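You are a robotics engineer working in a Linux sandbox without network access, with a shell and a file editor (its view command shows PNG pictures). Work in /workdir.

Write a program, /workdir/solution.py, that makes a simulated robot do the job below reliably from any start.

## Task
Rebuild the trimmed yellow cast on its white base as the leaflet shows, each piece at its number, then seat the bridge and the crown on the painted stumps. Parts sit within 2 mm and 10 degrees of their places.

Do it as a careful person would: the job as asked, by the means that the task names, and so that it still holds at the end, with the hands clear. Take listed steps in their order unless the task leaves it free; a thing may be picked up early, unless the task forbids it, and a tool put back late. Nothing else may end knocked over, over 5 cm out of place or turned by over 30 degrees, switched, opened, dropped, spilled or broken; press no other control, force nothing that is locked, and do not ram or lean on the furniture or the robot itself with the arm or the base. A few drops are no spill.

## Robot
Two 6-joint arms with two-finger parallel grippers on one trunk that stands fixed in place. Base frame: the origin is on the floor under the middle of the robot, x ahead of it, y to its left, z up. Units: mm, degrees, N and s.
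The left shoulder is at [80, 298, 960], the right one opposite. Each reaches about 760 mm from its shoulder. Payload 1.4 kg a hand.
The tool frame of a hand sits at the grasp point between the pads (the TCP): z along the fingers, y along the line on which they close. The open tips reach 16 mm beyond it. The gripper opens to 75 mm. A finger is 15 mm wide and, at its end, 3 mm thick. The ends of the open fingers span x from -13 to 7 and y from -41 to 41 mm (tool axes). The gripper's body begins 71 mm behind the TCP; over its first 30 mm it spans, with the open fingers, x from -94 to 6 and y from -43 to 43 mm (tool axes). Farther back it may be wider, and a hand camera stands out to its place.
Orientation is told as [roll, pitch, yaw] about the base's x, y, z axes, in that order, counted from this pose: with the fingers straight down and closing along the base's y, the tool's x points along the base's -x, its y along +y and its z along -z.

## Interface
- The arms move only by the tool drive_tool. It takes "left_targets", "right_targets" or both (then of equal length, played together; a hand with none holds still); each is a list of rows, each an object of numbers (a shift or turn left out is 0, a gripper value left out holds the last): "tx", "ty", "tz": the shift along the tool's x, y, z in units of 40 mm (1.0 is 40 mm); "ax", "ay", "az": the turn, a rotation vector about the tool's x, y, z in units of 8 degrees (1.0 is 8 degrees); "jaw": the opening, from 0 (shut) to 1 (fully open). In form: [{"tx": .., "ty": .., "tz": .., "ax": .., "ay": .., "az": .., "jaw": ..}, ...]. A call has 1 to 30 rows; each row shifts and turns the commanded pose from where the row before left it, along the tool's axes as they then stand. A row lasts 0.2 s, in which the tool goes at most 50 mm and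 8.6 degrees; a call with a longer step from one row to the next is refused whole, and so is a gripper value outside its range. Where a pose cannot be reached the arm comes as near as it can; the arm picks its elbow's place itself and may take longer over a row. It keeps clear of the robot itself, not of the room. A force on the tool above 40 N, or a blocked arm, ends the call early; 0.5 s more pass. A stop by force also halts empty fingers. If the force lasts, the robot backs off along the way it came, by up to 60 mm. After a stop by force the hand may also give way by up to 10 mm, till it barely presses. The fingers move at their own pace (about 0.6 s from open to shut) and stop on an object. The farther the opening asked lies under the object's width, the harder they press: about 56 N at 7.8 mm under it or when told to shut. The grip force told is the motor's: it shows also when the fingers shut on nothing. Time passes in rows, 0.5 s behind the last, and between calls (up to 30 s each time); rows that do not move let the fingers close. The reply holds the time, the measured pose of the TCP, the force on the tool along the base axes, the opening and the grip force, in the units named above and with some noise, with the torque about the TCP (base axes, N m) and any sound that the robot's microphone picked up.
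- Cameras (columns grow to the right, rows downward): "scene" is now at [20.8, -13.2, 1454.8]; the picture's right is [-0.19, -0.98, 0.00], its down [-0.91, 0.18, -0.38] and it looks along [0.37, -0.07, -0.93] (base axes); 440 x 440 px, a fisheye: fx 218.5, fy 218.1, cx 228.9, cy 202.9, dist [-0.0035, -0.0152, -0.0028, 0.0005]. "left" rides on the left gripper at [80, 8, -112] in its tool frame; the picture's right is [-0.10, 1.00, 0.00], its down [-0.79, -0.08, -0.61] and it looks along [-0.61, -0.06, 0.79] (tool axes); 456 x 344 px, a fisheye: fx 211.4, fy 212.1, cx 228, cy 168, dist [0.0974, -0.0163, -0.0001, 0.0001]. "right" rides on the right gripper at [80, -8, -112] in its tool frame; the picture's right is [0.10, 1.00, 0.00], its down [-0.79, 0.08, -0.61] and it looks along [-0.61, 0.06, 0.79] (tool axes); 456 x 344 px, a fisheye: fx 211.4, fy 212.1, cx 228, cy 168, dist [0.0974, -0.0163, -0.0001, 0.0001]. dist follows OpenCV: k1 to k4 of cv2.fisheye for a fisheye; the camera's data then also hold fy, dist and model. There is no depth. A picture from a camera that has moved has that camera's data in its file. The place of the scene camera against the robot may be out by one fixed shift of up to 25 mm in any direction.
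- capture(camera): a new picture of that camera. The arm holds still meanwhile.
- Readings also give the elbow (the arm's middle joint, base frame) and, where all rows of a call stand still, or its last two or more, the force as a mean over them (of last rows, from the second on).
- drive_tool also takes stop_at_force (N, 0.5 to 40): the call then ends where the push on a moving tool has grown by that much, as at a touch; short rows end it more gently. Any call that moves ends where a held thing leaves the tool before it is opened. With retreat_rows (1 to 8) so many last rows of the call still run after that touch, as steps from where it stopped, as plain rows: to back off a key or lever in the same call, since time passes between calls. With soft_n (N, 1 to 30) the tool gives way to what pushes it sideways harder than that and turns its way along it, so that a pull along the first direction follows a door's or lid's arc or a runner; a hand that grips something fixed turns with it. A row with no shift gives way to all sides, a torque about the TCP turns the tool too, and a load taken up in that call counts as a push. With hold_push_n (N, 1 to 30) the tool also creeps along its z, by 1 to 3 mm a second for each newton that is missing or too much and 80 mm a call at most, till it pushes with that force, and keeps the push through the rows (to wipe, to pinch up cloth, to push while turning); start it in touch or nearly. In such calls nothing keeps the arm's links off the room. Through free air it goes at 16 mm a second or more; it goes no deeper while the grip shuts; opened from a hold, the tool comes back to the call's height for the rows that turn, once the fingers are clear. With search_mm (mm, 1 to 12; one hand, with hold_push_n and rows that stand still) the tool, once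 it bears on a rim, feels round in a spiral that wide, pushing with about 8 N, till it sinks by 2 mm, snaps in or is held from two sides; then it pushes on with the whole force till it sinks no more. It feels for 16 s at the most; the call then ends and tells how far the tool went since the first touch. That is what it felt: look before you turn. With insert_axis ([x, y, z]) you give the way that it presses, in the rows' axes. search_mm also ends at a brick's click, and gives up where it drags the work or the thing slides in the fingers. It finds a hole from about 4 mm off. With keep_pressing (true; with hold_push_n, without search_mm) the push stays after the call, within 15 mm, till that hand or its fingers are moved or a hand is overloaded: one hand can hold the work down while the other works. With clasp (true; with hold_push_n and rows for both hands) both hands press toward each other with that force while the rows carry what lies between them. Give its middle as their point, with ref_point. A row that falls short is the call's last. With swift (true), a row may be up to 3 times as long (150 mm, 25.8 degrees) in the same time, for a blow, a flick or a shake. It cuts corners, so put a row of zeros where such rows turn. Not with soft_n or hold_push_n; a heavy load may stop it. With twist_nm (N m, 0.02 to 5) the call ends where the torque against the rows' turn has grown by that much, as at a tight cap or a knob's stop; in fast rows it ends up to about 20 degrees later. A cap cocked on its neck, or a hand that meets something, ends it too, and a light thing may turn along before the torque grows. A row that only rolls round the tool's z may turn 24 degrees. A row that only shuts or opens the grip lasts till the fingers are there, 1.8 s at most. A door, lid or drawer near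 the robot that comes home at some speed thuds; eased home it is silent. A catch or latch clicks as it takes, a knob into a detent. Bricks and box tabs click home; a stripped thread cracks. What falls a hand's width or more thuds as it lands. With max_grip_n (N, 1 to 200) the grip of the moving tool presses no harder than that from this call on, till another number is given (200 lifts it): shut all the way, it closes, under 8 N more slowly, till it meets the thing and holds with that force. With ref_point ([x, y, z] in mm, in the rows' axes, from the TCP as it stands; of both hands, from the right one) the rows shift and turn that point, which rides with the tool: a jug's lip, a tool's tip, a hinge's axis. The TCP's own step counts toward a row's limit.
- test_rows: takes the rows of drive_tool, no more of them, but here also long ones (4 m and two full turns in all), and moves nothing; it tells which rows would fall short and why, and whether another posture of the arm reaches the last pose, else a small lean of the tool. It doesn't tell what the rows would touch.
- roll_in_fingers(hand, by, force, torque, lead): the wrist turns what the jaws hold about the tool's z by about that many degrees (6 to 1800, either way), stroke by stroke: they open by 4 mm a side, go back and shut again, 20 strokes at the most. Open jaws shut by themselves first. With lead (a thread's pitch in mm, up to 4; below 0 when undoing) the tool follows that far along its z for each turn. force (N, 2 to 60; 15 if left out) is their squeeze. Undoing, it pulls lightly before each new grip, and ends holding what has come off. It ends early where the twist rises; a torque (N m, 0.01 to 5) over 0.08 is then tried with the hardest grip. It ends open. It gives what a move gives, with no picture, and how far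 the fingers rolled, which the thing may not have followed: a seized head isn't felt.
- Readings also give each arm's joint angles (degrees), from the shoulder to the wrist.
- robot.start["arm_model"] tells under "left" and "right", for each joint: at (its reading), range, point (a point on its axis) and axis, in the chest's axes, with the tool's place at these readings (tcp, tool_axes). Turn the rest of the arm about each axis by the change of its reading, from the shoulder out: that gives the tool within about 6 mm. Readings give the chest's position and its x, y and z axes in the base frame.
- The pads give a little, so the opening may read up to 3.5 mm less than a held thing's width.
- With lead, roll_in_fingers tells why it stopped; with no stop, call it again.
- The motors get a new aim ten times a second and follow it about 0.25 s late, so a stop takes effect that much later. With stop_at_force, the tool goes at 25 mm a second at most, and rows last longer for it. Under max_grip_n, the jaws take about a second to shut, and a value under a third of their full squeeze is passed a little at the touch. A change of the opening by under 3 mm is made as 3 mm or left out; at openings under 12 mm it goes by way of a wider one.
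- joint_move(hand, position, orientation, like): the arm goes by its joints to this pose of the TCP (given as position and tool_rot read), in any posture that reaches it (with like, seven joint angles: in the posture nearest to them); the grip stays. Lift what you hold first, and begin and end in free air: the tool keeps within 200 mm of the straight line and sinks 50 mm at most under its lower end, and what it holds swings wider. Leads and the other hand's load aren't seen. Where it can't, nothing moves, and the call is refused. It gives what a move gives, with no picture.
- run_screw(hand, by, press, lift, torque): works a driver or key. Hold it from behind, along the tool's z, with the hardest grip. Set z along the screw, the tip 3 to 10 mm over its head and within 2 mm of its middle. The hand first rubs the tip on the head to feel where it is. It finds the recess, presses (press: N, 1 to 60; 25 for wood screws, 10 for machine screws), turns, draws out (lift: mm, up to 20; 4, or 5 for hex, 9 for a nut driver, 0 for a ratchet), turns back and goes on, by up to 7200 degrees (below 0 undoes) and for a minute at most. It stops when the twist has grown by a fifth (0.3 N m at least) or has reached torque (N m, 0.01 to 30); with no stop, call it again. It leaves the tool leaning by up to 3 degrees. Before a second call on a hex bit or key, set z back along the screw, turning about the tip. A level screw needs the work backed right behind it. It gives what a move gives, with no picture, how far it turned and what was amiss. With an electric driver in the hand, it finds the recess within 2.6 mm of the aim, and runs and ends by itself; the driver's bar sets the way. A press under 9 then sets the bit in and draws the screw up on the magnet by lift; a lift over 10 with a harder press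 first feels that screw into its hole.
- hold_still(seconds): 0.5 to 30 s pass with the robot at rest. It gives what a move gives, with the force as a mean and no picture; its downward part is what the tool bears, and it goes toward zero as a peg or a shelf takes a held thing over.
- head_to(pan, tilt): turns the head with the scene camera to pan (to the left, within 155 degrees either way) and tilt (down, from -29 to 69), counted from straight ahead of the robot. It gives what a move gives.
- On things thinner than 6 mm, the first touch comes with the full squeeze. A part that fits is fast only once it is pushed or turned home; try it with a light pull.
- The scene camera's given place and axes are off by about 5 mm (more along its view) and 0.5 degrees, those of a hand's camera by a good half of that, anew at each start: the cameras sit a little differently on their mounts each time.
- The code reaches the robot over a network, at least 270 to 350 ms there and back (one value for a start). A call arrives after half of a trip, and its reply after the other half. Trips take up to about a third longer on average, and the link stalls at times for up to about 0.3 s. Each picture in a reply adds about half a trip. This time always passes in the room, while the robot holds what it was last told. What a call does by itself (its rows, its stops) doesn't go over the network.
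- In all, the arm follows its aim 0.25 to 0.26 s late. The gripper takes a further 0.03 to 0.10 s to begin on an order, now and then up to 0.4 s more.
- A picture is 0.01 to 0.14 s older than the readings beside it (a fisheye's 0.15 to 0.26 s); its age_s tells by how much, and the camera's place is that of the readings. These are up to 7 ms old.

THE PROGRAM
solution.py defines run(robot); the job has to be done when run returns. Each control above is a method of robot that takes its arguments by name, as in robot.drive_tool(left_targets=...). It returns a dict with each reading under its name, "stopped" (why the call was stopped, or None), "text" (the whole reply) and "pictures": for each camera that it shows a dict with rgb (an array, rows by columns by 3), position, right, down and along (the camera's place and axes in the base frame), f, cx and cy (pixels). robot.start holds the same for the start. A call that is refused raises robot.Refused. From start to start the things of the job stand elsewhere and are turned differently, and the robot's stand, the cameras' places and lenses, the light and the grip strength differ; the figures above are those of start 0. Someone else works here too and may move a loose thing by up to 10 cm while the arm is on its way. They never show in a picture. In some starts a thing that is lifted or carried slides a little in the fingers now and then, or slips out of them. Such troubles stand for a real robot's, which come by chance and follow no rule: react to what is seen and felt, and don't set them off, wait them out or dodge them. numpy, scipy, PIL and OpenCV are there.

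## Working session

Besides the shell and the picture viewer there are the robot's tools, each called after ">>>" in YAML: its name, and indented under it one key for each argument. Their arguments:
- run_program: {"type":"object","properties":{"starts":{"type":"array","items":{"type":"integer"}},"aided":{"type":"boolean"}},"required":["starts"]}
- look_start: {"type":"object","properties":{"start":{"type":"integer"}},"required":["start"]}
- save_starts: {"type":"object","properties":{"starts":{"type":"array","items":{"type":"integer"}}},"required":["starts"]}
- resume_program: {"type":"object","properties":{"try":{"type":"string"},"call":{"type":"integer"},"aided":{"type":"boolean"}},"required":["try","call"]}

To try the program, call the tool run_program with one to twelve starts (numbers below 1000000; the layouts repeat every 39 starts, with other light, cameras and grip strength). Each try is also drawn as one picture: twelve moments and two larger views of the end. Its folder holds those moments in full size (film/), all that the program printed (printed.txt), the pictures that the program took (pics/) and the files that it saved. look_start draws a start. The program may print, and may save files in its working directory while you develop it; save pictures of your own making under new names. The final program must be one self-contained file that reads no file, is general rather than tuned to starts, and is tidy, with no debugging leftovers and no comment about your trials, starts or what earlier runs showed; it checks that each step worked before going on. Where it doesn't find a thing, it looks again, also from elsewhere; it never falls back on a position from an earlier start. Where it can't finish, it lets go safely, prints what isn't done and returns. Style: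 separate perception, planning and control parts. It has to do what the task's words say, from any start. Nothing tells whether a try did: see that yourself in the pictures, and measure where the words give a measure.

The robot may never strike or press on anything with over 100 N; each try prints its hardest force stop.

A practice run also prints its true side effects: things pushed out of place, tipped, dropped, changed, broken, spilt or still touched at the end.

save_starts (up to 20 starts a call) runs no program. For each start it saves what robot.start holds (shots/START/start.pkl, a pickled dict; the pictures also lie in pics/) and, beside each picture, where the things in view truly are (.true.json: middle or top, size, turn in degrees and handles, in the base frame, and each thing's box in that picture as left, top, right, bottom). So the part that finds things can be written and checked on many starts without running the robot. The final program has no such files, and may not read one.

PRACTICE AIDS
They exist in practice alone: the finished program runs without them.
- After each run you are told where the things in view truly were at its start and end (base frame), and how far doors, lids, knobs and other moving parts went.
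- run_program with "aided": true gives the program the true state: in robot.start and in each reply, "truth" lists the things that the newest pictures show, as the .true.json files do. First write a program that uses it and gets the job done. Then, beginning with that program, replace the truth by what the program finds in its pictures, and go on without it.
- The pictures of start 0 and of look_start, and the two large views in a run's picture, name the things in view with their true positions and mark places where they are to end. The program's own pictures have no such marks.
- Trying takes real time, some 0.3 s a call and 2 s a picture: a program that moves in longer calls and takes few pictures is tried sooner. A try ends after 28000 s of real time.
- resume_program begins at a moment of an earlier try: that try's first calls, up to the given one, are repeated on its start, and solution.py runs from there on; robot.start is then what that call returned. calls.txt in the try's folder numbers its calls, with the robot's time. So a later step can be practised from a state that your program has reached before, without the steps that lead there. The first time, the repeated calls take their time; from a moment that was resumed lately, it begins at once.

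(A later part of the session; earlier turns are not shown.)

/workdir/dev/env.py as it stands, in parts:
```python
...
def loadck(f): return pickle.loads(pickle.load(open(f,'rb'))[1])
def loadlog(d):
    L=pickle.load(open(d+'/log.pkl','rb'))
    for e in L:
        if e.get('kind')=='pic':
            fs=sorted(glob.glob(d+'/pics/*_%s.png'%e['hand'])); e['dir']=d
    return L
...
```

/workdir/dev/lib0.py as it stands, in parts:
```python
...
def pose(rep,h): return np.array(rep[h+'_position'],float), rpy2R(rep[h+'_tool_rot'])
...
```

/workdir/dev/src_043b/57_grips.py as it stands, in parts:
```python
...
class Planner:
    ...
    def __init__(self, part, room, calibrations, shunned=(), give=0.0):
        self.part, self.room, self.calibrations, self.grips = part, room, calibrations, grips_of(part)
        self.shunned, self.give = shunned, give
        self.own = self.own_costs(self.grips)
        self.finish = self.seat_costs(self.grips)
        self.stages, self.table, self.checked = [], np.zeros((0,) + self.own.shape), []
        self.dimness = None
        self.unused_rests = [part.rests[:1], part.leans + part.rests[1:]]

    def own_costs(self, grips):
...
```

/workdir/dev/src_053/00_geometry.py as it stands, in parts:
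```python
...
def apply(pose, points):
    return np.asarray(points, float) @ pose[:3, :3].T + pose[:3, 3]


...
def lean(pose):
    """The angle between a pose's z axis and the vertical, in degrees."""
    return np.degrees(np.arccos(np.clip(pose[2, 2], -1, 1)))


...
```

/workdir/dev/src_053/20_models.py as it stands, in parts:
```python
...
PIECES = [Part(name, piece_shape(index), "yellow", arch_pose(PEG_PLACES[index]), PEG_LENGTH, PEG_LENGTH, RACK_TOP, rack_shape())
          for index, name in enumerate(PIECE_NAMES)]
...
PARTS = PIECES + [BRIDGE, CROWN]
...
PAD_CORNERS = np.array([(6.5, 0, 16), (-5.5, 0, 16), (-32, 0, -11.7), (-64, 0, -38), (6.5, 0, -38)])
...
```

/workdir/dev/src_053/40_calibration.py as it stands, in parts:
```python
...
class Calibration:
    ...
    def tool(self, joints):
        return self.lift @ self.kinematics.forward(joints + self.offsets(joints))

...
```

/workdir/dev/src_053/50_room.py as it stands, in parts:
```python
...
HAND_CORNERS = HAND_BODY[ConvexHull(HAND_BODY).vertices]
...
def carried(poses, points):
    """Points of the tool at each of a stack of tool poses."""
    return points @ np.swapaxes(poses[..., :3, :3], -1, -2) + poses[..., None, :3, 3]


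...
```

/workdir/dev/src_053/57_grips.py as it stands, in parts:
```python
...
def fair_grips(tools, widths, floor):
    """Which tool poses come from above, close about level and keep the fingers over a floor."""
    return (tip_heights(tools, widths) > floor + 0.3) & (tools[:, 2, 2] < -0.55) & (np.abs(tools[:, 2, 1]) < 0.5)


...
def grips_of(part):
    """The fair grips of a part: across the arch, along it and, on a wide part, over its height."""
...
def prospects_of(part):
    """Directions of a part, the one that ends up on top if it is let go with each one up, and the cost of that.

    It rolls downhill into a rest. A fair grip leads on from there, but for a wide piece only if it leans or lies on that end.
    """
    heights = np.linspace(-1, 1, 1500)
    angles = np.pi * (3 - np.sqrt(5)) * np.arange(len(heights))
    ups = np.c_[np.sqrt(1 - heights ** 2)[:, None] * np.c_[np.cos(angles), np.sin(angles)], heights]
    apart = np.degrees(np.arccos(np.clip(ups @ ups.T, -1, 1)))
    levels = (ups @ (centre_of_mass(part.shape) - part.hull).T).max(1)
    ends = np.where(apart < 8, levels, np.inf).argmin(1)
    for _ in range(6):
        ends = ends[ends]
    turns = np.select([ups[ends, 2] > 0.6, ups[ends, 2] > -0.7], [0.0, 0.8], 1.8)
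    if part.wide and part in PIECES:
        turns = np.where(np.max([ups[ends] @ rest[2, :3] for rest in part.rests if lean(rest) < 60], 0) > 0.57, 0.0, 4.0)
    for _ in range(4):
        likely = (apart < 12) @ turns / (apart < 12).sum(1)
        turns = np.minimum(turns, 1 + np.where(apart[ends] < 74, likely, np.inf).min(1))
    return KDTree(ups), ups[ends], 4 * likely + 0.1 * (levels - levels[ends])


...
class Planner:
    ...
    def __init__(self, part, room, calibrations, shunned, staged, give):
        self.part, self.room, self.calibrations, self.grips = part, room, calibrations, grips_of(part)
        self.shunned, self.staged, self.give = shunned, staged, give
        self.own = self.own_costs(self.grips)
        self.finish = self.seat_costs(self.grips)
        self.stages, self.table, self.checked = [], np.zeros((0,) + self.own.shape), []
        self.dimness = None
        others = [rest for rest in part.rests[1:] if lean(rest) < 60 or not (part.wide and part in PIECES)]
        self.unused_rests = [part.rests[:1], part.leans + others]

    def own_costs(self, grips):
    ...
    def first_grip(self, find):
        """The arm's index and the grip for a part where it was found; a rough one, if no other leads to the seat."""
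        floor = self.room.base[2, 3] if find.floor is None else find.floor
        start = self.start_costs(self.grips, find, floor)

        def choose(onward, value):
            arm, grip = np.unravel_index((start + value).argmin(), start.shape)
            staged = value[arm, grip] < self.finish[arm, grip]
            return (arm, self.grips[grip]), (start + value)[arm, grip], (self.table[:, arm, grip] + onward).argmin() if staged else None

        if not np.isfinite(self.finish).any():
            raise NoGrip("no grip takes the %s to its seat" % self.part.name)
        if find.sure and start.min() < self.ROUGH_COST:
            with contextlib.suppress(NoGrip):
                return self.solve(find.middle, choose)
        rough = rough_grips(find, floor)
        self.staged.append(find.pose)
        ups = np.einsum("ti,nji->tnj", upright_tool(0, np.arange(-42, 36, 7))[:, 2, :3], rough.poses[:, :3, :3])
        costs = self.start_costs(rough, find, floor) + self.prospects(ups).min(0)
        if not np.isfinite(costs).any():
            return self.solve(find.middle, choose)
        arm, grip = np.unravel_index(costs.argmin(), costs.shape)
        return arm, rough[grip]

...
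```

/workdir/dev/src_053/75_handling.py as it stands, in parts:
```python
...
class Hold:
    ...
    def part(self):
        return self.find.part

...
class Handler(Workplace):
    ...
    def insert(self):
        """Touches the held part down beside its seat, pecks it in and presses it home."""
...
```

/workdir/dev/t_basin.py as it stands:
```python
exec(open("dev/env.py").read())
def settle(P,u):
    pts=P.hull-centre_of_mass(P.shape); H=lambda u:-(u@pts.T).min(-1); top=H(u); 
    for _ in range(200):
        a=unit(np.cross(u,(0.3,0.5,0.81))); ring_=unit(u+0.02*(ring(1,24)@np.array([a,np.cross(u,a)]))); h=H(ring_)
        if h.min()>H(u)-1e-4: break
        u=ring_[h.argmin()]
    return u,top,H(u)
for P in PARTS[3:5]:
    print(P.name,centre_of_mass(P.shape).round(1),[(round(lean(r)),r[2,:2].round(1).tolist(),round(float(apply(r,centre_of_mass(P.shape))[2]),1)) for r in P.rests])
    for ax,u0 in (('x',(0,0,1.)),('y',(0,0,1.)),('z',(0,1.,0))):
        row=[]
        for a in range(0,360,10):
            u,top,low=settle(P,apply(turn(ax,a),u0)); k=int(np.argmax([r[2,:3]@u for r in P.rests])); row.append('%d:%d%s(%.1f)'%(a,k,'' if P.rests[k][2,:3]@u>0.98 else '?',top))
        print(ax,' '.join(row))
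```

```bash
cd /workdir && python dev/t_basin.py | cut -c1-900; cat dev/t_all.py; cat dev/env.py | head -40
```

```text
short front piece [-0.2  1.1  9.2] [(0, [0.0, 0.0], 19.0), (90, [0.9, -0.4], 11.3), (90, [-0.8, -0.6], 11.1), (112, [0.0, -0.9], 7.8), (175, [0.1, 0.1], 12.0), (119, [-0.1, 0.9], 7.5), (90, [0.1, 1.0], 8.2), (90, [0.0, -1.0], 8.2), (48, [0.7, -0.3], 14.5)]
x 0:0(19.0) 10:7(19.0) 20:7(18.4) 30:7(17.3) 40:7(15.7) 50:7(13.5) 60:7(11.8) 70:7(11.0) 80:7(9.8) 90:7(8.3) 100:3(8.3) 110:3(8.1) 120:3(8.5) 130:3(9.7) 140:3(10.9) 150:3(11.7) 160:3(12.2) 170:4?(12.3) 180:4?(12.1) 190:5(12.2) 200:5(11.9) 210:5(11.3) 220:5(10.4) 230:5(9.2) 240:5(7.8) 250:5(8.0) 260:5(8.2) 270:6(8.3) 280:6(9.7) 290:6(10.9) 300:6(12.8) 310:6(15.2) 320:6(17.0) 330:6(18.4) 340:6(19.2) 350:0(19.4)
y 0:0(19.0) 10:8(19.2) 20:8(18.9) 30:8(18.0) 40:8(16.5) 50:8(17.2) 60:1(17.3) 70:1(17.0) 80:1(16.1) 90:1(14.7) 100:1(14.6) 110:1(14.2) 120:1(14.8) 130:5(15.0) 140:4?(15.0) 150:4?(14.6) 160:4?(13.6) 170:4?(12.3) 180:4?(12.1) 190:4?(13.7) 200:4?(15.0) 210:5(15.9) 220:5(16.3) 230:5(16.1) 240:2?(15.5) 250:2(15.1) 260:2(15.7) 270:2(15.8) 280:2(17.2) 290:2(18.0) 300:2(18.3) 310:2(18.0) 320:2(17.2) 330:2(18.2) 340:2(19.0) 350:2(19.3)
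z 0:6(8.3) 10:6?(8.3) 20:6?(9.4) 30:6?(10.5) 40:6?(12.5) 50:6?(14.1) 60:6?(15.2) 70:6?(15.9) 80:2(16.1) 90:2(15.8) 100:2(15.0) 110:2(13.8) 120:2(12.2) 130:2(11.2) 140:7(11.3) 150:7(11.0) 160:7(10.4) 170:7(9.5) 180:7(8.3) 190:7(9.4) 200:7(10.5) 210:7(11.3) 220:7(11.7) 230:1(11.8) 240:1(11.5) 250:1(12.3) 260:1(13.7) 270:1(14.7) 280:1(15.3) 290:6(15.4) 300:6(15.0) 310:6(14.2) 320:6(12.9) 330:6(11.3) 340:6(9.4) 350:6(8.4)
long front piece [0.2 1.5 9.4] [(0, [0.0, 0.0], 19.2), (114, [-0.0, -0.9], 8.4), (172, [-0.1, -0.1], 11.3), (90, [-0.9, -0.4], 14.6), (113, [0.0, 0.9], 7.9), (38, [-0.6, -0.3], 16.4), (90, [0.0, 1.0], 8.5), (90, [-0.0, -1.0], 8.9)]
x 0:0(19.2) 10:7(19.2) 20:7(18.5) 30:7(17.3) 40:7(15.6) 50:7(13.3) 60:7(12.7) 70:7(11.9) 80:7(10.7) 90:7(9.2) 100:1(9.2) 110:1(8.8) 120:1(9.5) 130:1(10.8) 140:1(11.7) 150:1(12.3) 160:2?(12.5) 170:2(12.3) 180:2(11.9) 190:2(11.9) 200:4(11.7) 210:4(11.3) 220:4(10.5) 230:4(9.5) 240:4(8.6) 250:4(8.1) 260:4(8.4) 270:6(8.5) 280:6(10.0) 290:6(11.2) 300:6(13.4) 310:6(15.7) 320:6(17.5) 330:6(18.8) 340:6(19.6) 350:0(19.7)
y 0:0(19.2) 10:7(19.6) 20:7(19.3) 30:7(18.4) 40:7(19.9) 50:7(21.2) 60:7(21.8) 70:7(21.8) 80:7(21.1) 90:7(19.7) 100:4(19.5) 110:4(18.7) 120:4(18.3) 130:4(18.5) 140:4(18.2) 150:2(17.3) 160:2(15.9) 170:2(14.1) 180:2(11.9) 190:2(12.5) 200:2(14.4) 210:2(15.8) 220:2(16.8) 230:2(17.2) 240:4(17.3) 250:3(17.1) 260:3(17.9) 270:3(18.1) 280:3(19.4) 290:3(20.2) 300:5(20.4) 310:5(19.9) 320:5(18.8) 330:5(18.2) 340:5(19.1) 350:5(19.5)
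z 0:6(8.5) 10:6(9.0) 20:6(10.3) 30:6(12.6) 40:6(14.8) 50:6(16.5) 60:6(17.7) 70:6(18.4) 80:3(18.5) 90:3(18.1) 100:3(17.1) 110:3(15.5) 120:3(14.7) 130:7(14.7) 140:7(14.3) 150:7(13.4) 160:7(12.1) 170:7(10.5) 180:7(9.2) 190:7(10.8) 200:7(12.0) 210:7(12.9) 220:7(13.3) 230:7(14.8) 240:7(16.8) 250:7(18.4) 260:7(19.3) 270:7(19.7) 280:6(19.5) 290:6(18.7) 300:6(17.4) 310:6(15.5) 320:6(13.1) 330:6(11.4) 340:6(9.8) 350:6(9.1)
exec(open('/workdir/dev/env.py').read())
def room_of(s):
    th=things(s); r=Room(); r.leaflet_doubt=8; rng=np.random.default_rng(s)
    for f in sorted(glob.glob('/workdir/runs/*_start%d/pics/*.true.json'%s))[:60]:
        for t in json.load(open(f))['things']: th.setdefault(t['name'],t)
    b=th['white cast base']; r.base=shift(*b['centre'][:2],794)@turn('z',b['yaw'])
    t=th.get('cast leaflet'); r.leaflet=shift(*t['centre'][:2],BENCH)@turn('z',t['yaw'])@shift(0,-96,0) if t else shift(900,0,BENCH)@turn('z',-90)
    H=np.zeros(GRID.shape[:2],np.float32)
    for n,t in th.items():
        part=[p for p in PARTS if n.endswith(p.name)]
        if part:
            p=part[0]; racked=t['foot_top_z'][0]>743
            rest=p.rests[1+rng.integers(2)] if t['tilt']>45 else shift(0,0,p.racked-p.foot)@p.upright if racked else p.upright
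            r.loose[p]=Find(p,shift(*t['centre'][:2],BENCH)@turn('z',t['yaw'])@rest,racked,BENCH+RACK_TOP*racked)
        elif 'base' not in n and 'leaflet' not in n:
            loc=apply(inverse(shift(*t['centre'][:2],BENCH)@turn('z',t['yaw'])),GRID)
            H[(np.abs(loc[...,:2])<np.array(t['size'][:2])/2+2).all(-1)]=RACK_TOP if 'rack' in n else t['foot_top_z'][1]-740
    r.heights,r.wide_heights=cv2.dilate(H,disc(1)),cv2.dilate(H,disc(5))
    r.open_bench=(H==0)&(r.from_base(GRID)>5)&(r.from_leaflet(GRID+[0,0,10])>5)&(GRID[...,0]>270)&(np.abs(GRID[...,1])<350)
    return r
cals=[Calibration(h) for h in('left','right')]
if sys.argv[0].endswith('t_all.py'):
  t=time.time(); print([len(grips_of(p).costs) for p in PARTS],round(time.time()-t))
  for s in eval(sys.argv[1]):
    room=room_of(s); row='%d'%s
    for p in PARTS:
        row+=' '+p.name[:3]+':'
        if p in room.loose:
          f=room.loose[p]
          try:
            for it in range(4):
                pl=Planner(p,room,cals,[],[],0); i,g=pl.first_grip(f); T=f.pose@g.poses; del room.loose[p]
                d=pl.destination(i,inverse(g.poses),g.widths,T[:3,3])
                if d is None:
                    tool=room.base@p.seat@g.poses; gap=room.clearance(lifted(tool,.55*p.entry),g.widths-1,p)[1]
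                    row+='%d/%.1f/%.0f'%(np.degrees(np.arcsin(g.poses[2,0])),g.costs,min(gap,9)); break
                row+='S' if lean(d)<10 else 'L'; f=room.loose[p]=Find(p,d)
          except Trouble as e: row+='NOGRIP'; room.loose.pop(p,None)
        room.seated.append(p)
    print(row,flush=True)
import glob,pickle,json,sys,time
for _f in sorted(glob.glob('/workdir/src/*.py')): exec(compile(open(_f).read(),_f,'exec'))
np.set_printoptions(suppress=True,precision=2,linewidth=200)
def loadpic(f,white=(1,1,1)):
    d=json.load(open(f[:-4]+'.json')); d['rgb']=cv2.imread(f)[...,::-1]
    return Picture(d,white)
def things(s):
    th={}
    for c in ['scene','left','right']:
        for t in json.load(open(f'/workdir/shots/{s}/pics/000_{c}.true.json'))['things']: th[t['name']]=t
    return th
def draw(view,bodies,size=360,half=None,rot=True,text='',ticks=True,centre=None):
    pic=view.picture
    uv=pic.pixels(apply(inverse(view.camera)@bodies[0][1],bodies[0][0].corners))
    c=(uv.min(0)+uv.max(0))/2 if centre is None else np.array(centre,float); half=half or max(14,np.ptp(uv,axis=0).max()*0.62); k=size/2/half; sg=-1 if rot else 1
    g=(np.arange(size)-size/2+.5)/k*sg
    im=pic.sample(np.stack(np.meshgrid(g+c[0],g+c[1]),-1),interpolation=cv2.INTER_CUBIC)
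    im=np.clip(im*235/max(1,np.percentile(im,99.5)),0,255).astype(np.uint8)[...,::-1].copy()
    to=lambda p:tuple(np.int32(((p-c)*k*sg+size/2-.5)*16))
    for sh,T in bodies:
        e=Edges(view,sh,T,2)
        if not len(e.index): continue
        gap,sure,tot=e.misses(T,0.8)
        for p,n,gp,t,f in zip(e.pixels,e.normal,gap,tot,e.faint):
            col=(255,0,255) if t<0.2 else (255,200,0) if f else (0,0,255)
            cv2.circle(im,to(p),14,col,-1,cv2.LINE_AA,4)
            if t>0.2 and ticks: cv2.line(im,to(p),to(p+n*gp*3),(0,255,0),1,cv2.LINE_AA,4)
    cv2.putText(im,text,(3,13),0,.42,(0,255,255),1,cv2.LINE_AA)
    return im
def sheet(ims,cols,out='/workdir/dev/a.png'):
    ims=list(ims)
    while len(ims)%cols: ims.append(np.zeros_like(ims[0]))
    cv2.imwrite(out,np.vstack([np.hstack(ims[i:i+cols]) for i in range(0,len(ims),cols)]))
sys.modules['<run_path>']=sys.modules['__main__']
def get_proxy(): return None
def loadck(f): return pickle.loads(pickle.load(open(f,'rb'))[1])
def loadlog(d):
    L=pickle.load(open(d+'/log.pkl','rb'))
    for e in L:
        if e.get('kind')=='pic':
```

```bash
cd /workdir && grep -h "put \|pick long\|pick short" runs/04[3-9]*/say.txt runs/05*/say.txt | grep -A1 "pick long" | grep -v "^--" | cut -c1-110 | grep -B0 -A1 " R " | grep -v "^--" | head -80; ls runs | tr '\n' ' '
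```

```text
455 pick long front piece right R tilt 8 off -0.5 tries 2 [0.2 -0.9 -0.4] w 39.1 38.3 38.0 F 25.9 sc 1.40 sank
466 put 43 [-0.2 -0.6] 2 [-3.6 -2.3 0. -0.1 0.3 -0.] 0.6
501 pick long front piece right R tilt 15 off -0.3 tries 1 [0.1 1. 0.7] w 39.1 38.3 37.6 F 26.4 sc 1.28 sank [
511 put 37 [0.2 -0.6] 1 [-1.2 0.4 1.4 0.1 -0.2 0.] 0.1
544 pick long front piece right R tilt 29 off 2.8 tries 0 [0.4 -0.3 -0.8] w 31.0 30.7 30.4 F 25.0 sc 1.39 sank
554 put 85 [-1. -0.3] 1 [-3.6 -2.1 0.2 -0.1 0. 0.1] -0.1
542 pick long front piece right R tilt 2  off 2.2 tries 1 [-0.2 -0.4 0.4] w 38.9 37.7 37.2 F 22.8 sc 1.33 sank
552 put 47 [-0.1 -0.7] 1 [2.9 2.3 1.1 0.1 -0.5 -0.] -0.4
587 pick long front piece right R tilt 28  off 4.4 tries 1 [-0.5 0.5 0.7] w 30.9 30.8 30.3 F 22.6 sc 1.23 sank
597 put 87 [-1. -0.3] 1 [0.7 0.1 -0.6 0.1 -0.2 0.1] -0.3
672 pick long front piece right R tilt 8  off 1.9 tries 1 [0.1 0.2 -0.1] w 38.9 38.8 38.2 F 22.5 sc 1.12 sank 
682 put 44 [0. -0.7] 1 [0.1 -0.2 -0.5 -0. -0.1 0.] 0.2
717 pick long front piece right R tilt 29  off 4.1 tries 1 [0.6 -1. -0.4] w 31.0 30.8 30.3 F 22.4 sc 1.26 sank
727 put 88 [-1. -0.3] 1 [1.9 0.2 -0.2 -0.1 0. -0.] -0.1
761 pick long front piece right R tilt 21  off 2.7 tries 0 [-0.2 -0.1 0.] w 39.1 40.0 39.4 F 22.5 sc 1.06 sank
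771 put 37 [-0.4 -0.4] 1 [6.3 2. -0.4 0. -0.6 0.7] -0.5
809 pick long front piece right R tilt 1  off 2.4 tries 2 [0.1 -0.2 -0.9] w 38.8 37.9 37.4 F 22.9 sc 1.32 sank
819 put 53 [-0.4 -0.7] 1 [1.2 2.1 -1.4 0.2 -0.4 0.2] 0.2
861 pick long front piece right R tilt -27  off 2.0 tries 0 [-0.3 -0.1 0.1] w 30.9 30.8 30.3 F 22.7 sc 1.34 sa
871 put 87 [-0.9 -0.3] 1 [3. -1.1 4.1 -0.1 -0.1 0.1] -0.2
906 pick long front piece right R tilt 22  off 3.4 tries 1 [0.1 -0.1 -0.4] w 38.9 39.8 39.4 F 22.9 sc 1.26 san
917 put 41 [-0.5 -0.4] 2 [3.3 1.1 0.7 0.1 -0.5 0.2] -0.2
950 pick long front piece right R tilt -34  off 1.4 tries 0 [-0.7 0.1 -0.7] w 38.5 37.4 36.9 F 22.8 sc 1.26 sa
960 put 158 [0.1 -0.4] 1 [5. 0.1 0.8 0. -0.5 0.] -0.5
002_start1 003_start5 004_start5 005_start5 006_start5 007_start10 007_start18 007_start2 008_start10 008_start2 009_start1 009_start16 010_start3 010_start7 011_start5 011_start9 012_start5 013_start5 014_start5 015_start5 016_start5 017_start5 018_start5 019_start5 020_start5 021_start5 021_start7 022_start5 023_start2 023_start5 024_start2 025_start0 025_start4 026_start0 026_start4 027_start4 028_start4 029_start4 030_start4 031_start4 032_start4 033_start4 034_start4 035_start4 036_start0 036_start2 036_start5 036_start6 037_start6 038_start1 038_start3 038_start7 038_start8 039_start0 040_start1 040_start11 040_start12 040_start14 040_start16 040_start3 040_start7 040_start9 041_start1 041_start11 041_start12 041_start13 041_start14 041_start15 041_start16 041_start19 041_start3 041_start9 042_start9 043_start10 043_start11 043_start14 043_start16 043_start17 043_start18 043_start2 043_start4 043_start5 043_start6 043_start9 044_start16 045_start2 046_start5 047_start10 048_start20 048_start21 048_start22 048_start23 048_start24 048_start25 048_start26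 048_start27 048_start28 049_start63 050_start20 051_start20 052_start21 053_start21 
```

```bash
cd /workdir && cat > dev/t_x.py <<'E'
exec(open("dev/t_all.py").read())
for P in PARTS[3:5]:
    g=grips_of(P); ax=g.poses[:,:3,1]
    kind=np.abs(ax).argmax(1)
    print(P.name,[(k,(kind==k).sum(),g.costs[kind==k].min().round(1) if (kind==k).any() else None) for k in range(3)])
    for i,r in enumerate(P.rests):
        T=r@g.poses; f=fair_grips(T,g.widths,-1.2); body=carried(T,HAND_CORNERS)[...,2].min(-1); f&=body>7
        print(' rest',i,round(lean(r)),r[2,:3].round(2),[(k,int((f&(kind==k)).sum()),np.degrees(np.arcsin(T[f&(kind==k),2,0])).round()[[0]].size and (int(np.degrees(np.arcsin(T[f&(kind==k),2,0])).min()),int(np.degrees(np.arcsin(T[f&(kind==k),2,0])).max()),round(g.costs[f&(kind==k)].min(),1))) for k in range(3) if (f&(kind==k)).any()])
    F=[]
    for r in P.rests:
        T=r@g.poses; F.append(fair_grips(T,g.widths,-1.2)&(carried(T,HAND_CORNERS)[...,2].min(-1)>7))
    print(np.array([[ (g.costs[a&b].min() if (a&b).any() else -1) for a in F] for b in F]).round(1))
E
python dev/t_x.py; python dev/t_roll.py 4 "[1,7,6,3]"; grep -l "pick short.* R " runs/*/say.txt; grep -l "pick long.* R " runs/*/say.txt
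```

```text
short front piece [(0, np.int64(779), np.float64(1.5)), (1, np.int64(2187), np.float64(-0.0)), (2, np.int64(461), np.float64(1.1))]
 rest 0 0 [0. 0. 1.] [(0, 329, (-45, 45, np.float64(1.5))), (1, 1188, (-52, 45, np.float64(-0.0)))]
 rest 1 90 [ 0.9  -0.44  0.  ] [(1, 150, (-26, 36, np.float64(2.6))), (2, 139, (-41, 41, np.float64(1.1)))]
 rest 2 90 [-0.81 -0.58  0.  ] [(1, 62, (-19, 28, np.float64(3.0))), (2, 136, (-46, 43, np.float64(1.1)))]
 rest 3 112 [ 0.01 -0.92 -0.38] [(0, 145, (-45, 37, np.float64(1.5)))]
 rest 4 175 [ 0.06  0.06 -1.  ] [(0, 163, (-48, 41, np.float64(1.5))), (1, 457, (-49, 41, np.float64(-0.0)))]
 rest 5 119 [-0.06  0.87 -0.49] [(0, 120, (-45, 38, np.float64(1.5)))]
 rest 6 90 [0.14 0.99 0.  ] [(0, 16, (29, 36, np.float64(3.6))), (2, 96, (-45, 37, np.float64(1.1)))]
 rest 7 90 [ 0.02 -1.    0.  ] [(0, 141, (-44, 37, np.float64(1.5))), (2, 127, (-45, 44, np.float64(1.1)))]
 rest 8 48 [ 0.67 -0.32  0.67] [(1, 662, (-47, 41, np.float64(0.0)))]
[[-0.  -1.  -1.  -1.  -1.  -1.  -1.   1.5  0. ]
 [-1.   1.1 -1.  -1.  -1.  -1.  -1.   1.1  2.7]
 [-1.  -1.   1.1 -1.  -1.  -1.  -1.   1.2 -1. ]
 [-1.  -1.  -1.   1.5  1.5 -1.  -1.   1.5 -1. ]
 [-1.  -1.  -1.   1.5 -0.   1.5 -1.  -1.  -1. ]
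 [-1.  -1.  -1.  -1.   1.5  1.5  3.6 -1.  -1. ]
 [-1.  -1.  -1.  -1.  -1.   3.6  1.1 -1.  -1. ]
 [ 1.5  1.1  1.2  1.5 -1.  -1.  -1.   1.1 -1. ]
 [ 0.   2.7 -1.  -1.  -1.  -1.  -1.  -1.   0. ]]
long front piece [(0, np.int64(886), np.float64(1.5)), (1, np.int64(1085), np.float64(-0.0)), (2, np.int64(5), np.float64(3.0))]
 rest 0 0 [0. 0. 1.] [(0, 307, (-45, 45, np.float64(1.5))), (1, 561, (-52, 45, np.float64(-0.0)))]
 rest 1 114 [-0.02 -0.91 -0.41] [(0, 180, (-46, 43, np.float64(1.6)))]
 rest 2 172 [-0.06 -0.13 -0.99] [(0, 184, (-45, 37, np.float64(1.5))), (1, 302, (-48, 41, np.float64(0.0)))]
 rest 3 90 [-0.9  -0.43  0.  ] [(1, 27, (0, 26, np.float64(1.9))), (2, 2, (32, 40, np.float64(3.0)))]
 rest 4 113 [ 0.01  0.92 -0.39] [(0, 172, (-45, 38, np.float64(1.5)))]
 rest 5 38 [-0.56 -0.26  0.78] [(1, 310, (-44, 36, np.float64(0.1)))]
 rest 6 90 [ 0.01  1.   -0.  ] [(0, 125, (-37, 37, np.float64(1.5))), (2, 1, (-15, -15, np.float64(3.2)))]
 rest 7 90 [-0.04 -1.    0.  ] [(0, 155, (-44, 37, np.float64(1.6))), (2, 2, (24, 24, np.float64(3.2)))]
[[-0.  -1.  -1.  -1.  -1.   0.1 -1.   1.7]
 [-1.   1.6  1.6 -1.  -1.  -1.  -1.   1.6]
 [-1.   1.6  0.  -1.   1.6 -1.  -1.   1.6]
 [-1.  -1.  -1.   1.9 -1.   2.2 -1.  -1. ]
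 [-1.  -1.   1.6 -1.   1.5 -1.   1.5 -1. ]
 [ 0.1 -1.  -1.   2.2 -1.   0.1 -1.  -1. ]
 [-1.  -1.  -1.  -1.   1.5 -1.   1.5 -1. ]
 [ 1.7  1.6  1.6 -1.  -1.  -1.  -1.   1.6]]
 114[-0.  -0.9] -R(w38 c1.6 t-34)->45 90[-0. -1.] -R(w31 c2.2 t28)->85 90[-0.9 -0.4] -(w18 c3.3 t0)->38 38[-0.6 -0.3] -(w15 c0.4 t36)-> seat 13s
 90[-0.9 -0.4] -R(w25 c3.0 t-13)->42 38[-0.6 -0.3] -(w17 c0.2 t-17)->0 0[0. 0.] -(w16 c0.5 t7)-> seat 3s
 90[0. 1.] -R(w34 c2.8 t36)->69 90[-0.9 -0.4] -(w18 c3.3 t0)->38 38[-0.6 -0.3] -(w15 c0.4 t36)-> seat 5s
 90[-0. -1.] -(w38 c1.7 t-44)->0 0[0. 0.] -(w16 c0.5 t7)-> seat 7s
runs/045_start2/say.txt
runs/045_start2/say.txt
runs/052_start21/say.txt
runs/053_start21/say.txt
```

```bash
cd /workdir && cat > /tmp/e.py <<'E'
import sys; sys.path.insert(0,'dev'); from ed import *
sub('57_grips','''        others = [rest for rest in part.rests[1:] if lean(rest) < 60 or not (part.wide and part in PIECES)]
        self.unused_rests = [part.rests[:1], part.leans + others]
''','''        self.unused_rests = [part.rests[:1], part.leans + part.rests[1:]]
''',
'''    """Directions of a part, the one that ends up on top if it is let go with each one up, and the cost of that.

    It rolls downhill into a rest. A fair grip leads on from there, but for a wide piece only if it leans or lies on that end.
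    """
''','''    """Directions of a part, the one that ends up on top if it is let go with each one up and rolls, and the cost of that."""
''',
'''    if part.wide and part in PIECES:
        turns = np.where(np.max([ups[ends] @ rest[2, :3] for rest in part.rests if lean(rest) < 60], 0) > 0.57, 0.0, 4.0)
''','',
'''        self.staged.append(find.pose)
''','''        if not (self.staged and np.allclose(self.staged[-1][2, :3], find.pose[2, :3], atol=0.1)):
            self.staged.append(find.pose)
''')
E
python /tmp/e.py && (python dev/t_roll.py 4 > /tmp/r4.txt & python dev/t_roll.py 3 > /tmp/r3.txt; wait; cat /tmp/r4.txt /tmp/r3.txt | cut -c1-260)
```

```text
 0[0. 0.] -(w17 c0.0 t0)->0 0[0. 0.] -(w16 c0.5 t7)-> seat 11s
 114[-0.  -0.9] -(w38 c1.6 t-9)->90 90[-0. -1.] -(w38 c3.3 t37)->0 0[0. 0.] -(w16 c0.5 t7)-> seat 11s
 171[-0.1 -0.1] -(w38 c1.6 t-44)->90 90[-0. -1.] -(w38 c3.3 t37)->0 0[0. 0.] -(w16 c0.5 t7)-> seat 11s
 90[-0.9 -0.4] -(w18 c3.2 t0)->90 90[-0.9 -0.4] -(w14 c3.2 t33)->0 0[0. 0.] -(w16 c0.5 t7)-> seat 9s
 113[0.  0.9] -(w38 c2.1 t0)->90 90[0. 1.] -(w31 c3.5 t44)->0 0[0. 0.] -(w16 c0.5 t7)-> seat 10s
 38[-0.6 -0.3] -(w17 c0.9 t-3)->0 0[0. 0.] -(w16 c0.5 t7)-> seat 3s
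 90[0. 1.] -(w38 c2.1 t0)->90 90[0. 1.] -(w31 c3.5 t44)->0 0[0. 0.] -(w16 c0.5 t7)-> seat 13s
 90[-0. -1.] -(w38 c1.7 t-44)->0 0[0. 0.] -(w16 c0.5 t7)-> seat 7s
 0[0. 0.] -(w15 c0.2 t0)-> seat 12s
 89[ 0.9 -0.4] -(w15 c2.7 t0)->48 48[ 0.7 -0.3] -(w16 c0.7 t25)-> seat 7s
 89[-0.8 -0.6] -(w16 c3.1 t-6)->89 89[-0.8 -0.6] -(w31 c1.2 t31)->90 90[ 0. -1.] -(w30 c3.3 t37)->0 0[0. 0.] -(w15 c0.2 t0)-> seat 22s
 112[ 0.  -0.9] -(w30 c1.6 t0)->90 90[ 0. -1.] -(w30 c3.3 t37)->0 0[0. 0.] -(w15 c0.2 t0)-> seat 16s
 175[0.1 0.1] -(w17 c3.1 t-42)->89 89[ 0.9 -0.4] -(w17 c3.1 t44)->0 0[0. 0.] -(w15 c0.2 t0)-> seat 13s
 119[-0.1  0.9] -(w30 c2.1 t-15)->175 175[0.1 0.1] -(w17 c3.1 t-42)->89 89[ 0.9 -0.4] -(w17 c3.1 t44)->0 0[0. 0.] -(w15 c0.2 t0)-> seat 22s
 90[0.1 1. ] -(w22 c3.6 t29)->119 119[-0.1  0.9] -(w30 c1.5 t15)->175 175[0.1 0.1] -(w17 c3.1 t-42)->89 89[ 0.9 -0.4] -(w17 c3.1 t44)->0 0[0. 0.] -(w15 c0.2 t0)-> seat 22s
 90[ 0. -1.] -(w30 c1.5 t-44)->0 0[0. 0.] -(w15 c0.2 t0)-> seat 9s
 48[ 0.7 -0.3] -(w15 c0.8 t11)-> seat 0s
```

```bash
cd /workdir && cat dev/t_tr.py | head -30; ls runs/053_start21 | head -20; cut -c1-200 runs/053_start21/printed.txt | head -20; cat > dev/t_x.py <<'E'
exec(open("dev/env.py").read())
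L=loadlog('runs/053_start21')
import collections
print(collections.Counter(e.get('kind') for e in L))
for e in L:
    if e.get('kind')=='call' or 'name' in e: print({k:(str(v)[:80]) for k,v in e.items()}); break
E
python dev/t_x.py
```

```text
# say.txt with the true pose of the part beside each line
exec(open("dev/env.py").read())
d='runs/'+sys.argv[1]; lo,hi=int(sys.argv[2]),int(sys.argv[3]); name=sys.argv[4]
L=pickle.load(open(d+'/log.pkl','rb')); ev=[]; last=None
for e in L:
    if lo<=e['call']<=hi:
        if e['kind']=='shot' and e.get('truth'):
            t=[t for t in e['truth'] if name in t['name']]
            if t:
                t=t[0]; k=np.r_[t['centre'],t['tilt'],t['yaw']]
                own=[T for p,T in e['parts'] if name in p.name]; P=[p for p in PARTS if name in p.name][0]
                if last is None or (np.abs(k-last)[:4].max()>4 and e['what']!='held') or abs(k[3]-last[3])>6 or e.get('first'):
                    ev.append((e['call'],'    true %s t%d y%d'%(np.int32(k[:3]),k[3],k[4])+(' | %s %s l%d %.2f'%(e['what'],np.int32(apply(own[0],P.middle)),lean(own[0]),e['score']) if own else '')))
                last=k
        if e['kind']=='examine' and e['finds'] and name in e['finds'][0][0] and e['count']>0 and e['finds'][0][2]>0.8:
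            ev.append((e['call'],'    exam l%d %s %.2f'%(lean(e['finds'][0][1]),e['finds'][0][1][2,:2].round(1),e['finds'][0][2])))
tr=[l[9:75].strip() for l in open(d+'/printed.txt') if l.startswith('Trouble')]
for l in open(d+'/say.txt'):
    a=l.split(); c=int(a[0]); s=' '.join(a[1:]) if len(a)>1 else 'TROUBLE '+(tr.pop(0) if tr else '')
    if lo<=c<=hi: ev.append((c+.5,s[:130]))
for c,s in sorted(ev): print(int(c),s)
calls.txt
ck_2.pkl
film
film.png
log.pkl
pics
printed.txt
say.txt
solution.py
Trouble: the gap piece is not where it was
Trouble: no grip on the long front piece has led to its seat
Trouble: the fingers do not get down beside the long front piece
Trouble: the fingers do not get down beside the long front piece
Trouble: the fingers do not get down beside the long front piece
Trouble: the fingers do not get down beside the long front piece
Trouble: the fingers do not get down beside the long front piece
Trouble: the fingers do not get down beside the long front piece
Trouble: the fingers do not get down beside the long front piece
Trouble: the fingers do not get down beside the long front piece
Trouble: the fingers do not get down beside the long front piece
Trouble: the fingers do not get down beside the long front piece
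Trouble: the fingers do not get down beside the long front piece
Trouble: the fingers do not get down beside the long front piece
Trouble: the fingers do not get down beside the long front piece
Trouble: the fingers do not get down beside the long front piece
Trouble: the fingers do not get down beside the long front piece
Trouble: the fingers do not get down beside the long front piece
^
  File "solution.py", line 3006, in persist
Counter({'send': 542, 'shot': 113, 'examine': 52, 'lower': 38, 'spots': 24, 'held': 18, 'eased': 11, 'base': 11})
```

```bash
cd /workdir && cat src/60_arm.py; cat dev/exp_run.py
```

```text
# ======================================================================================
# Control: one arm.
# ======================================================================================

class Arm:
    """Moves an arm along paths of joints, making up for their softness, friction and play."""

    STIFFNESS = np.array([80, 80, 80, 10, 10, 10.0])
    LAG = np.array([0.30, 0.72, 0.62, 0.55, 0.42, 0.40])
    SAG = np.array([0.0, 0.12, 0.08, -0.03, 0.0, 0.0])
    PLAY = np.array([0.24, 0.0, 0.0, 0.0, 0.05, 0.04])
    LEAST_STEP = np.array([0.18, 0.35, 0.40, 0.40, 0.32, 0.22])
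    SCATTER = np.array([0.16, 0.17, 0.22, 0.17, 0.14, 0.12])

    def __init__(self, robot, hand):
        self.robot, self.hand = robot, hand
        self.calibration = Calibration(hand)
        self.kinematics = self.calibration.kinematics
        self.jaw = 1.0
        self.joints = None
        self.discords = []
        self._read(robot.start)
        self.command = self.kinematics.forward(self.motors)

    def _read(self, reply, passed=()):
        """Takes the motors' angles; the joints trail them through their play."""
        axes = Rotation.from_euler("xyz", reply[self.hand + "_tool_rot"], degrees=True).as_matrix()
        self.motors = self.kinematics.solve(make_pose(axes @ FINGERS_DOWN[:3, :3], reply[self.hand + "_position"]))
        joints = self.motors if self.joints is None else self.joints
        for command in passed:
            joints = np.clip(joints, command - self.LAG - self.PLAY, command + self.LAG + self.PLAY)
        self.joints = np.clip(joints, self.motors - self.PLAY, self.motors + self.PLAY)
        self.opening = reply[self.hand + "_width"]
        self.reply = reply

    @property
    def tool(self):
        return self.calibration.tool(self.joints)

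    @property
    def relaxed(self):
        """The command under which no joint is pulled from where it is."""
        return self.motors - self.SAG

    def reset_command(self):
        """Makes the commanded pose known again, by commanding the pose that is read."""
        command = self.kinematics.forward(self.relaxed)
        angles = Rotation.from_matrix(command[:3, :3] @ FINGERS_DOWN[:3, :3]).as_euler("xyz", degrees=True)
        try:
            self._read(self.robot.joint_move(hand=self.hand, position=command[:3, 3].tolist(), orientation=angles.tolist()))
        except self.robot.Refused:
            say('REFUSED', self.motors.round()) #DEV
            if np.abs(self.kinematics.solve(self.command) - self.motors).max() < 2:
                return
        self.command = command

    def look(self):
        """Takes a picture. Its camera's place, less its steady offset from the readings, tells where the arm has settled."""
        picture = Picture(self.robot.capture(camera=self.hand)["pictures"][self.hand], self.calibration.white)
        tool = picture.camera @ inverse(self.calibration.nominal_mount)
        self.discords.append((self.kinematics.forward(self.motors) - tool)[:3, 3])
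        motors = self.kinematics.solve(shift(*np.median(self.discords[-15:], 0)) @ tool)
        self.motors, self.joints = motors, np.clip(self.joints, motors - self.PLAY, motors + self.PLAY)
        picture.joints, picture.opening = self.joints, self.opening
        picture.camera = self.calibration.camera(self.joints)
        return picture

    def send(self, commands, **options):
        """Plays commanded joints, a row each, or more where the step is too long."""
        poses = [self.command]
        for pose in self.kinematics.forward(self.kinematics.limited(np.asarray(commands), 3)):
            count = int(np.max(np.divide(separation(poses[-1], pose), (48, 8.2)))) + 1
            poses += [between(poses[-1], pose, (k + 1) / count) for k in range(count)]
        for first in range(0, len(poses) - 1, 30):
            batch, rows = poses[first:first + 31], []
            for last, pose in zip(batch, batch[1:]):
                twist = to_twist(inverse(last) @ pose)
                steps = np.r_[twist[:3] / 40, np.degrees(twist[3:]) / 8].tolist()
                rows.append(dict(zip(("tx", "ty", "tz", "ax", "ay", "az"), steps), jaw=self.jaw))
            was = self.motors #DEV
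            reply = self.robot.drive_tool(**{self.hand + "_targets": rows}, **options)
            self._read(reply, () if reply["stopped"] else self.kinematics.solve(np.array(batch)))
            self.command = batch[-1]
            note(kind='send', hand=self.hand, by=sys._getframe(1).f_code.co_name, was=was, now=self.motors, commands=self.kinematics.solve(np.array(batch))) #DEV
            if 'short' in reply['text']: say('SHORT', reply['text'][reply['text'].index('short')-60:][:160]) #DEV
            if reply["stopped"]:
                self.reset_command()
                kind = Blocked if "blocked" in reply["stopped"] else Trouble
                raise kind("the %s arm was stopped: %s" % (self.hand, reply["stopped"]))

    def led(self, path):
        """The commands that draw the joints along a path, and the one that lets them rest at its end."""
        steps = np.diff(np.vstack([self.joints, path]), axis=0)
        share = np.abs(steps).max(1, keepdims=True) / (np.abs(steps).max(1).sum() + 1e-9)
        ways = np.tanh((steps / (share + 1e-9) / 0.2) ** 3)
        ends = path[-1] + self.PLAY * ways[-1] + (self.motors - self.joints) * (1 - np.abs(ways[-1]))
        return list(path + (self.LAG + self.PLAY) * ways + (self.motors - self.joints) * (1 - np.abs(ways)) - self.SAG), ends - self.SAG

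    def paced(self, waypoints, speed):
        """Rows along straight stretches of joints, starting and ending gently; speed is in mm a row."""
        corners = np.vstack([self.joints, waypoints])
        fine = np.vstack([np.linspace(a, b, 12, endpoint=False) for a, b in zip(corners, corners[1:])] + [corners[-1:]])
        poses = self.kinematics.forward(fine)
        moves = np.linalg.norm(np.diff(poses[:, :3, 3], axis=0), axis=1)
        turns = Rotation.from_matrix(poses[1:, :3, :3] @ poses[:-1, :3, :3].transpose(0, 2, 1)).magnitude()
        way = np.r_[0, np.cumsum(np.maximum(moves / speed, np.degrees(turns) / min(7.0, speed / 3)) + 1e-9)]
        count = int(np.ceil(way[-1])) + 2
        pace = np.minimum(1, np.minimum(np.arange(1, count + 1), np.arange(count, 0, -1)) / 3)
        marks = np.cumsum(pace) / pace.sum() * way[-1]
        return np.array([np.interp(marks, way, column) for column in fine.T]).T

    def glide(self, waypoints, speed=38, rest=1):
        if np.abs(self.kinematics.solve(self.command) - self.motors).max() > 7:
            self.reset_command()
        commands, end = self.led(self.paced(np.atleast_2d(waypoints), speed))
        self.send(commands + commands[-1:] + [end] * rest)

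    def line_to(self, pose):
        return self.calibration.joints_for(np.array([between(self.tool, pose, f) for f in np.linspace(0, 1, 7)[1:]]))

    def slide(self, pose, speed=8):
        """Moves the tool straight to a pose, as far as the joints allow."""
        self.glide(self.kinematics.limited(self.line_to(pose)), speed)

    def rise(self, height, speed=7):
        self.slide(shift(0, 0, height) @ self.tool, speed)

    def relax(self):
        self.send([self.relaxed])

    def lower(self, pose):
        """Lowers the tool gently to about a pose, until it bears on something. Returns whether it does."""
        self.slide(shift(0, 0, -2) @ pose, 4)
        while self.tool[2, 3] > pose[2, 3] - 12:
            height = self.tool[2, 3]
            self.slide(make_pose(pose[:3, :3], (*pose[:2, 3], height - 5)), 4)
            note(kind='lower',z=height-pose[2,3],moved=height-self.tool[2,3]) #DEV
            if height - self.tool[2, 3] < 1.8:
                return True
        return False

    def set_fingers(self, opening, rows=3, **options):
        self.jaw = float(np.clip(opening / FULL_OPENING, 0, 1))
        self.send([self.kinematics.solve(self.command)] * rows, **options)

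    def jacobian(self, point):
        return self.kinematics.jacobian(self.joints + self.calibration.offsets(self.joints), point)

    def load(self, force, point):
        """What to add to a command so that a point of the tool pushes down with a force (N)."""
        return np.degrees(np.degrees(self.jacobian(point)[2]) / 1000 * -force / self.STIFFNESS)

    def miss(self, pose, point):
        """The shift (mm) and the turn (degrees) that a point of the tool lacks to be at a pose."""
        change = change_between(self.tool @ shift(*point), pose @ shift(*point))
        return np.r_[change[:3], np.degrees(change[3:])]

    def small_step(self, change, point, weights, moving=(0, 0, 0, 0, 0, 0)):
        """The joints' step that best gives a point of the tool a small shift (mm) and turn (degrees).

        A joint either sticks or slips by some tenths of a degree, so only those move that help,
        besides those that are moving anyway. The first joint has too much play to be of use.
        """
        jacobian, wanted = np.asarray(weights)[:, None] * self.jacobian(point), np.asarray(weights) * change
        best = (np.inf, np.zeros(6))
        for chosen in itertools.product((False,), *[(False, True)] * 5):
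            chosen = np.logical_or(chosen, moving)
            columns, step = jacobian[:, chosen], np.zeros(6)
            step[chosen] = np.linalg.solve(columns.T @ columns + 0.05 * np.eye(chosen.sum()), columns.T @ wanted)
            doubt = np.hypot(0.7 * self.SCATTER, np.maximum(self.LEAST_STEP - np.abs(step), 0)) * (chosen & ~np.array(moving, bool))
            spread = jacobian * doubt * np.array([1, 1, 0 if any(moving) else 1, 1, 1, 1])[:, None]
            cost = ((wanted - jacobian @ step) ** 2).sum() + (spread ** 2).sum()
            if cost < best[0]:
                best = (cost, step)
        return best[1]

    def stepped(self, step):
        """The commands that draw the joints by a small step, and that let them rest there."""
        way = np.sign(step)
        rest = np.where(way == 0, self.motors, self.joints + step + self.PLAY * way) - self.SAG
        return rest + self.LAG * way, rest

    def nudge(self, change, point, weights):
        """One small step toward a shift and a turn of a point of the tool."""
        drawn, rest = self.stepped(self.small_step(change, point, weights))
        self.send([(self.relaxed + drawn) / 2] + [drawn] * 3 + [rest])

    def peck(self, change, point, bearing):
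        """Moves a point of the tool over a surface and sets it down with a light push; the shoulder does the lifting."""
        shoulder = np.eye(6)[1]
        step = self.small_step(change, point, (1, 1, 3, 0.25, 0.25, 0.25), shoulder)
        up = shoulder / self.jacobian(point)[2, 1]
        lead = np.sign(up) * self.LAG
        drawn, rest = self.stepped(step * (1 - shoulder))
        landing = rest + step * shoulder - lead
        rows = [self.relaxed + 2 * up + lead] * 2 if bearing else []
        high = step * shoulder + 2 * up + lead if bearing else 0
        self.send(rows + [drawn + high] * 2 + [rest + high] + [landing - 1.5 * up] * 2
                  + [landing + self.load(force, point) for force in (1.5, 3, 3, 3)])

    def press(self, force, point, shake=1.0):
        """Pushes down at a point of the tool, and shakes the wrist a little so that nothing jams."""
        load = self.load(force, point)
        pushing = self.relaxed + load * min(1, 7.5 / np.abs(load).max())
        sways = [(0, 0, 0, *shake * size * np.array([np.cos(a), np.sin(a), np.cos(2 * a)]))
                 for a, size in zip(np.arange(8) * np.pi / 2, (1, 1, 1, 1, 0.7, 0.7, 0.4, 0.4))]
        with contextlib.suppress(Blocked):
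            self.send([(self.relaxed + pushing) / 2, pushing] + [pushing + sway for sway in sways] + [pushing])
def run(robot):
    robot=Proxy(robot); t0=time.process_time()
    try:
        if CK:
            w,=restore(); w.room.last_seen={k:v for k,v in w.room.last_seen.items() if np.ndim(v)==2}
            w.cast_in_doubt=True
            for a in w.arms:
                was=a.motors; a._read(robot.start)
                if np.abs(was-a.motors).max()>3:
                    a.joints=None; a._read(robot.start); a.command=a.kinematics.forward(a.motors); a.reset_command(); a.jaw=a.opening/75
                    if np.abs(a.motors-w.PARKED).max()>10: w.active=a
        else:
            w=Job(robot); w.get_ready(); checkpoint('0',w)
            say([(p.name[:3],round(float(f.score),1),round(lean(f.pose)),'R'*int(f.racked)) for p,f in w.room.loose.items() if f.score<1.05 or lean(f.pose)>1], len(w.room.loose))
        w.assemble()
        w.leave(); print('DONE')
    except Exception: print(traceback.format_exc()[-400:])
    finally: save_log(); say('cpu',round(time.process_time()-t0),'t',robot.last.get('time'))
```

```bash
cd /workdir && cat > dev/t_x.py <<'E'
exec(open("dev/env.py").read())
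L=loadlog('runs/053_start21'); w,=loadck('runs/053_start21/ck_2.pkl')
arm=w.arms[1]; th={}
for e in L:
    if e['kind']=='shot' and e.get('truth') and e['call']>960:
        for t in e['truth']: th[t['name']]=t
for n,t in th.items(): print(n,np.round(t['centre']),t['size'],t['yaw'],t['foot_top_z'])
for e in L:
    if e['kind']=='send' and 975<e['call']<990:
        T=arm.calibration.tool(e['now']); C=arm.calibration.tool(e['commands'][-1]); b=apply(T,HAND_CORNERS); k=np.argsort(b[:,2])[:2]
        print(e['call'],e['by'],T[:3,3].round(),'cmd z',C[2,3].round(),'x.z %.0f y.z %.0f'%tuple(np.degrees(np.arcsin(T[2,:2]))),'tip',apply(T,PAD_CORNERS)[:,2].min().round(1),HAND_CORNERS[k].tolist(),b[k].round().tolist(),e['now'].round())
E
python dev/t_x.py | cut -c1-260
```

```text
white cast base [ 550. -117.  767.] [100.0, 100.0, 54.0] 146.0 [740.0, 794.0]
red die [ 564. -143.  798.] [10.0, 14.0, 28.0] 61.0 [784.0, 812.0]
gap piece [ 569. -133.  795.] [11.0, 14.0, 22.0] 69.0 [784.0, 806.0]
blue die [ 572. -124.  798.] [8.0, 14.0, 28.0] 79.0 [784.0, 812.0]
short front piece [ 570. -108.  799.] [31.0, 16.0, 31.0] 110.0 [784.0, 815.0]
long front piece [ 354. -198.  749.] [38.0, 18.0, 31.0] -126.0 [739.0, 758.0]
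green die [ 630. -289.  754.] [11.0, 14.0, 28.0] 34.0 [740.0, 768.0]
molar piece [ 539. -244.  760.] [10.0, 14.0, 31.0] -48.0 [745.0, 776.0]
porcelain bridge [436. -13. 766.] [28.0, 11.0, 9.0] -44.0 [762.0, 771.0]
porcelain crown [ 567. -218.  766.] [10.0, 10.0, 8.0] -48.0 [762.0, 770.0]
wooden die rack [ 540. -244.  753.] [48.0, 190.0, 27.0] -48.0 [740.0, 767.0]
bur stand [ 603. -342.  751.] [138.0, 40.0, 22.0] -45.0 [740.0, 762.0]
blue polishing lens [ 650. -218.  764.] [16.0, 16.0, 42.0] -45.0 [743.0, 785.0]
black sanding drum [ 669. -237.  767.] [14.0, 14.0, 48.0] -45.0 [743.0, 791.0]
green polishing cone [ 688. -256.  770.] [11.0, 11.0, 54.0] -45.0 [743.0, 797.0]
976 glide [349. 170. 812.] cmd z 817.0 x.z -46 y.z -16 tip 797.5 [[100.0, 24.0, -94.0], [100.0, -24.0, -94.0]] [[341.0, 32.0, 794.0], [387.0, 36.0, 807.0]] [ 57.  43.  99. -10.  74. -34.]
978 glide [374. 257. 803.] cmd z 806.0 x.z -46 y.z 1 tip 787.4 [[100.0, -24.0, -94.0], [100.0, 24.0, -94.0]] [[357.0, 119.0, 796.0], [311.0, 133.0, 796.0]] [60. 64. 56. 13. 83. -6.]
980 glide [ 309. -300. 1288.] cmd z 1290.0 x.z -84 y.z -3 tip 1280.4 [[100.0, 24.0, -94.0], [100.0, -24.0, -94.0]] [[206.0, -284.0, 1196.0], [207.0, -332.0, 1199.0]] [  0. -38.  91.  42.  91.  -0.]
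981 glide [ 405. -184.  797.] cmd z 797.0 x.z -44 y.z 16 tip 781.7 [[100.0, -24.0, -94.0], [100.0, 24.0, -94.0]] [[288.0, -259.0, 784.0], [269.0, -217.0, 797.0]] [ 10.  18. 146. -28.  72.   4.]
983 glide [ 359. -202.  791.] cmd z 791.0 x.z 44 y.z -3 tip 773.5 [[-94.0, 45.0, -71.0], [-94.0, -45.0, -71.0]] [[479.0, -236.0, 774.0], [425.0, -308.0, 778.0]] [ 3. 63. 76. 80. 69. 35.]
986 glide [ 355. -196.  781.] cmd z 782.0 x.z 45 y.z -4 tip 763.5 [[-94.0, 45.0, -71.0], [-94.0, -45.0, -71.0]] [[476.0, -229.0, 763.0], [423.0, -302.0, 769.0]] [ 4. 64. 77. 78. 69. 35.]
988 glide [ 359. -197.  774.] cmd z 759.0 x.z 45 y.z -4 tip 755.3 [[-94.0, 45.0, -71.0], [-94.0, -45.0, -71.0]] [[479.0, -231.0, 754.0], [425.0, -303.0, 760.0]] [ 4. 66. 74. 79. 68. 35.]
989 glide [ 359. -197.  774.] cmd z 770.0 x.z 45 y.z -3 tip 755.4 [[-94.0, 45.0, -71.0], [-94.0, -45.0, -71.0]] [[478.0, -231.0, 755.0], [425.0, -303.0, 760.0]] [ 4. 66. 75. 79. 68. 35.]
```

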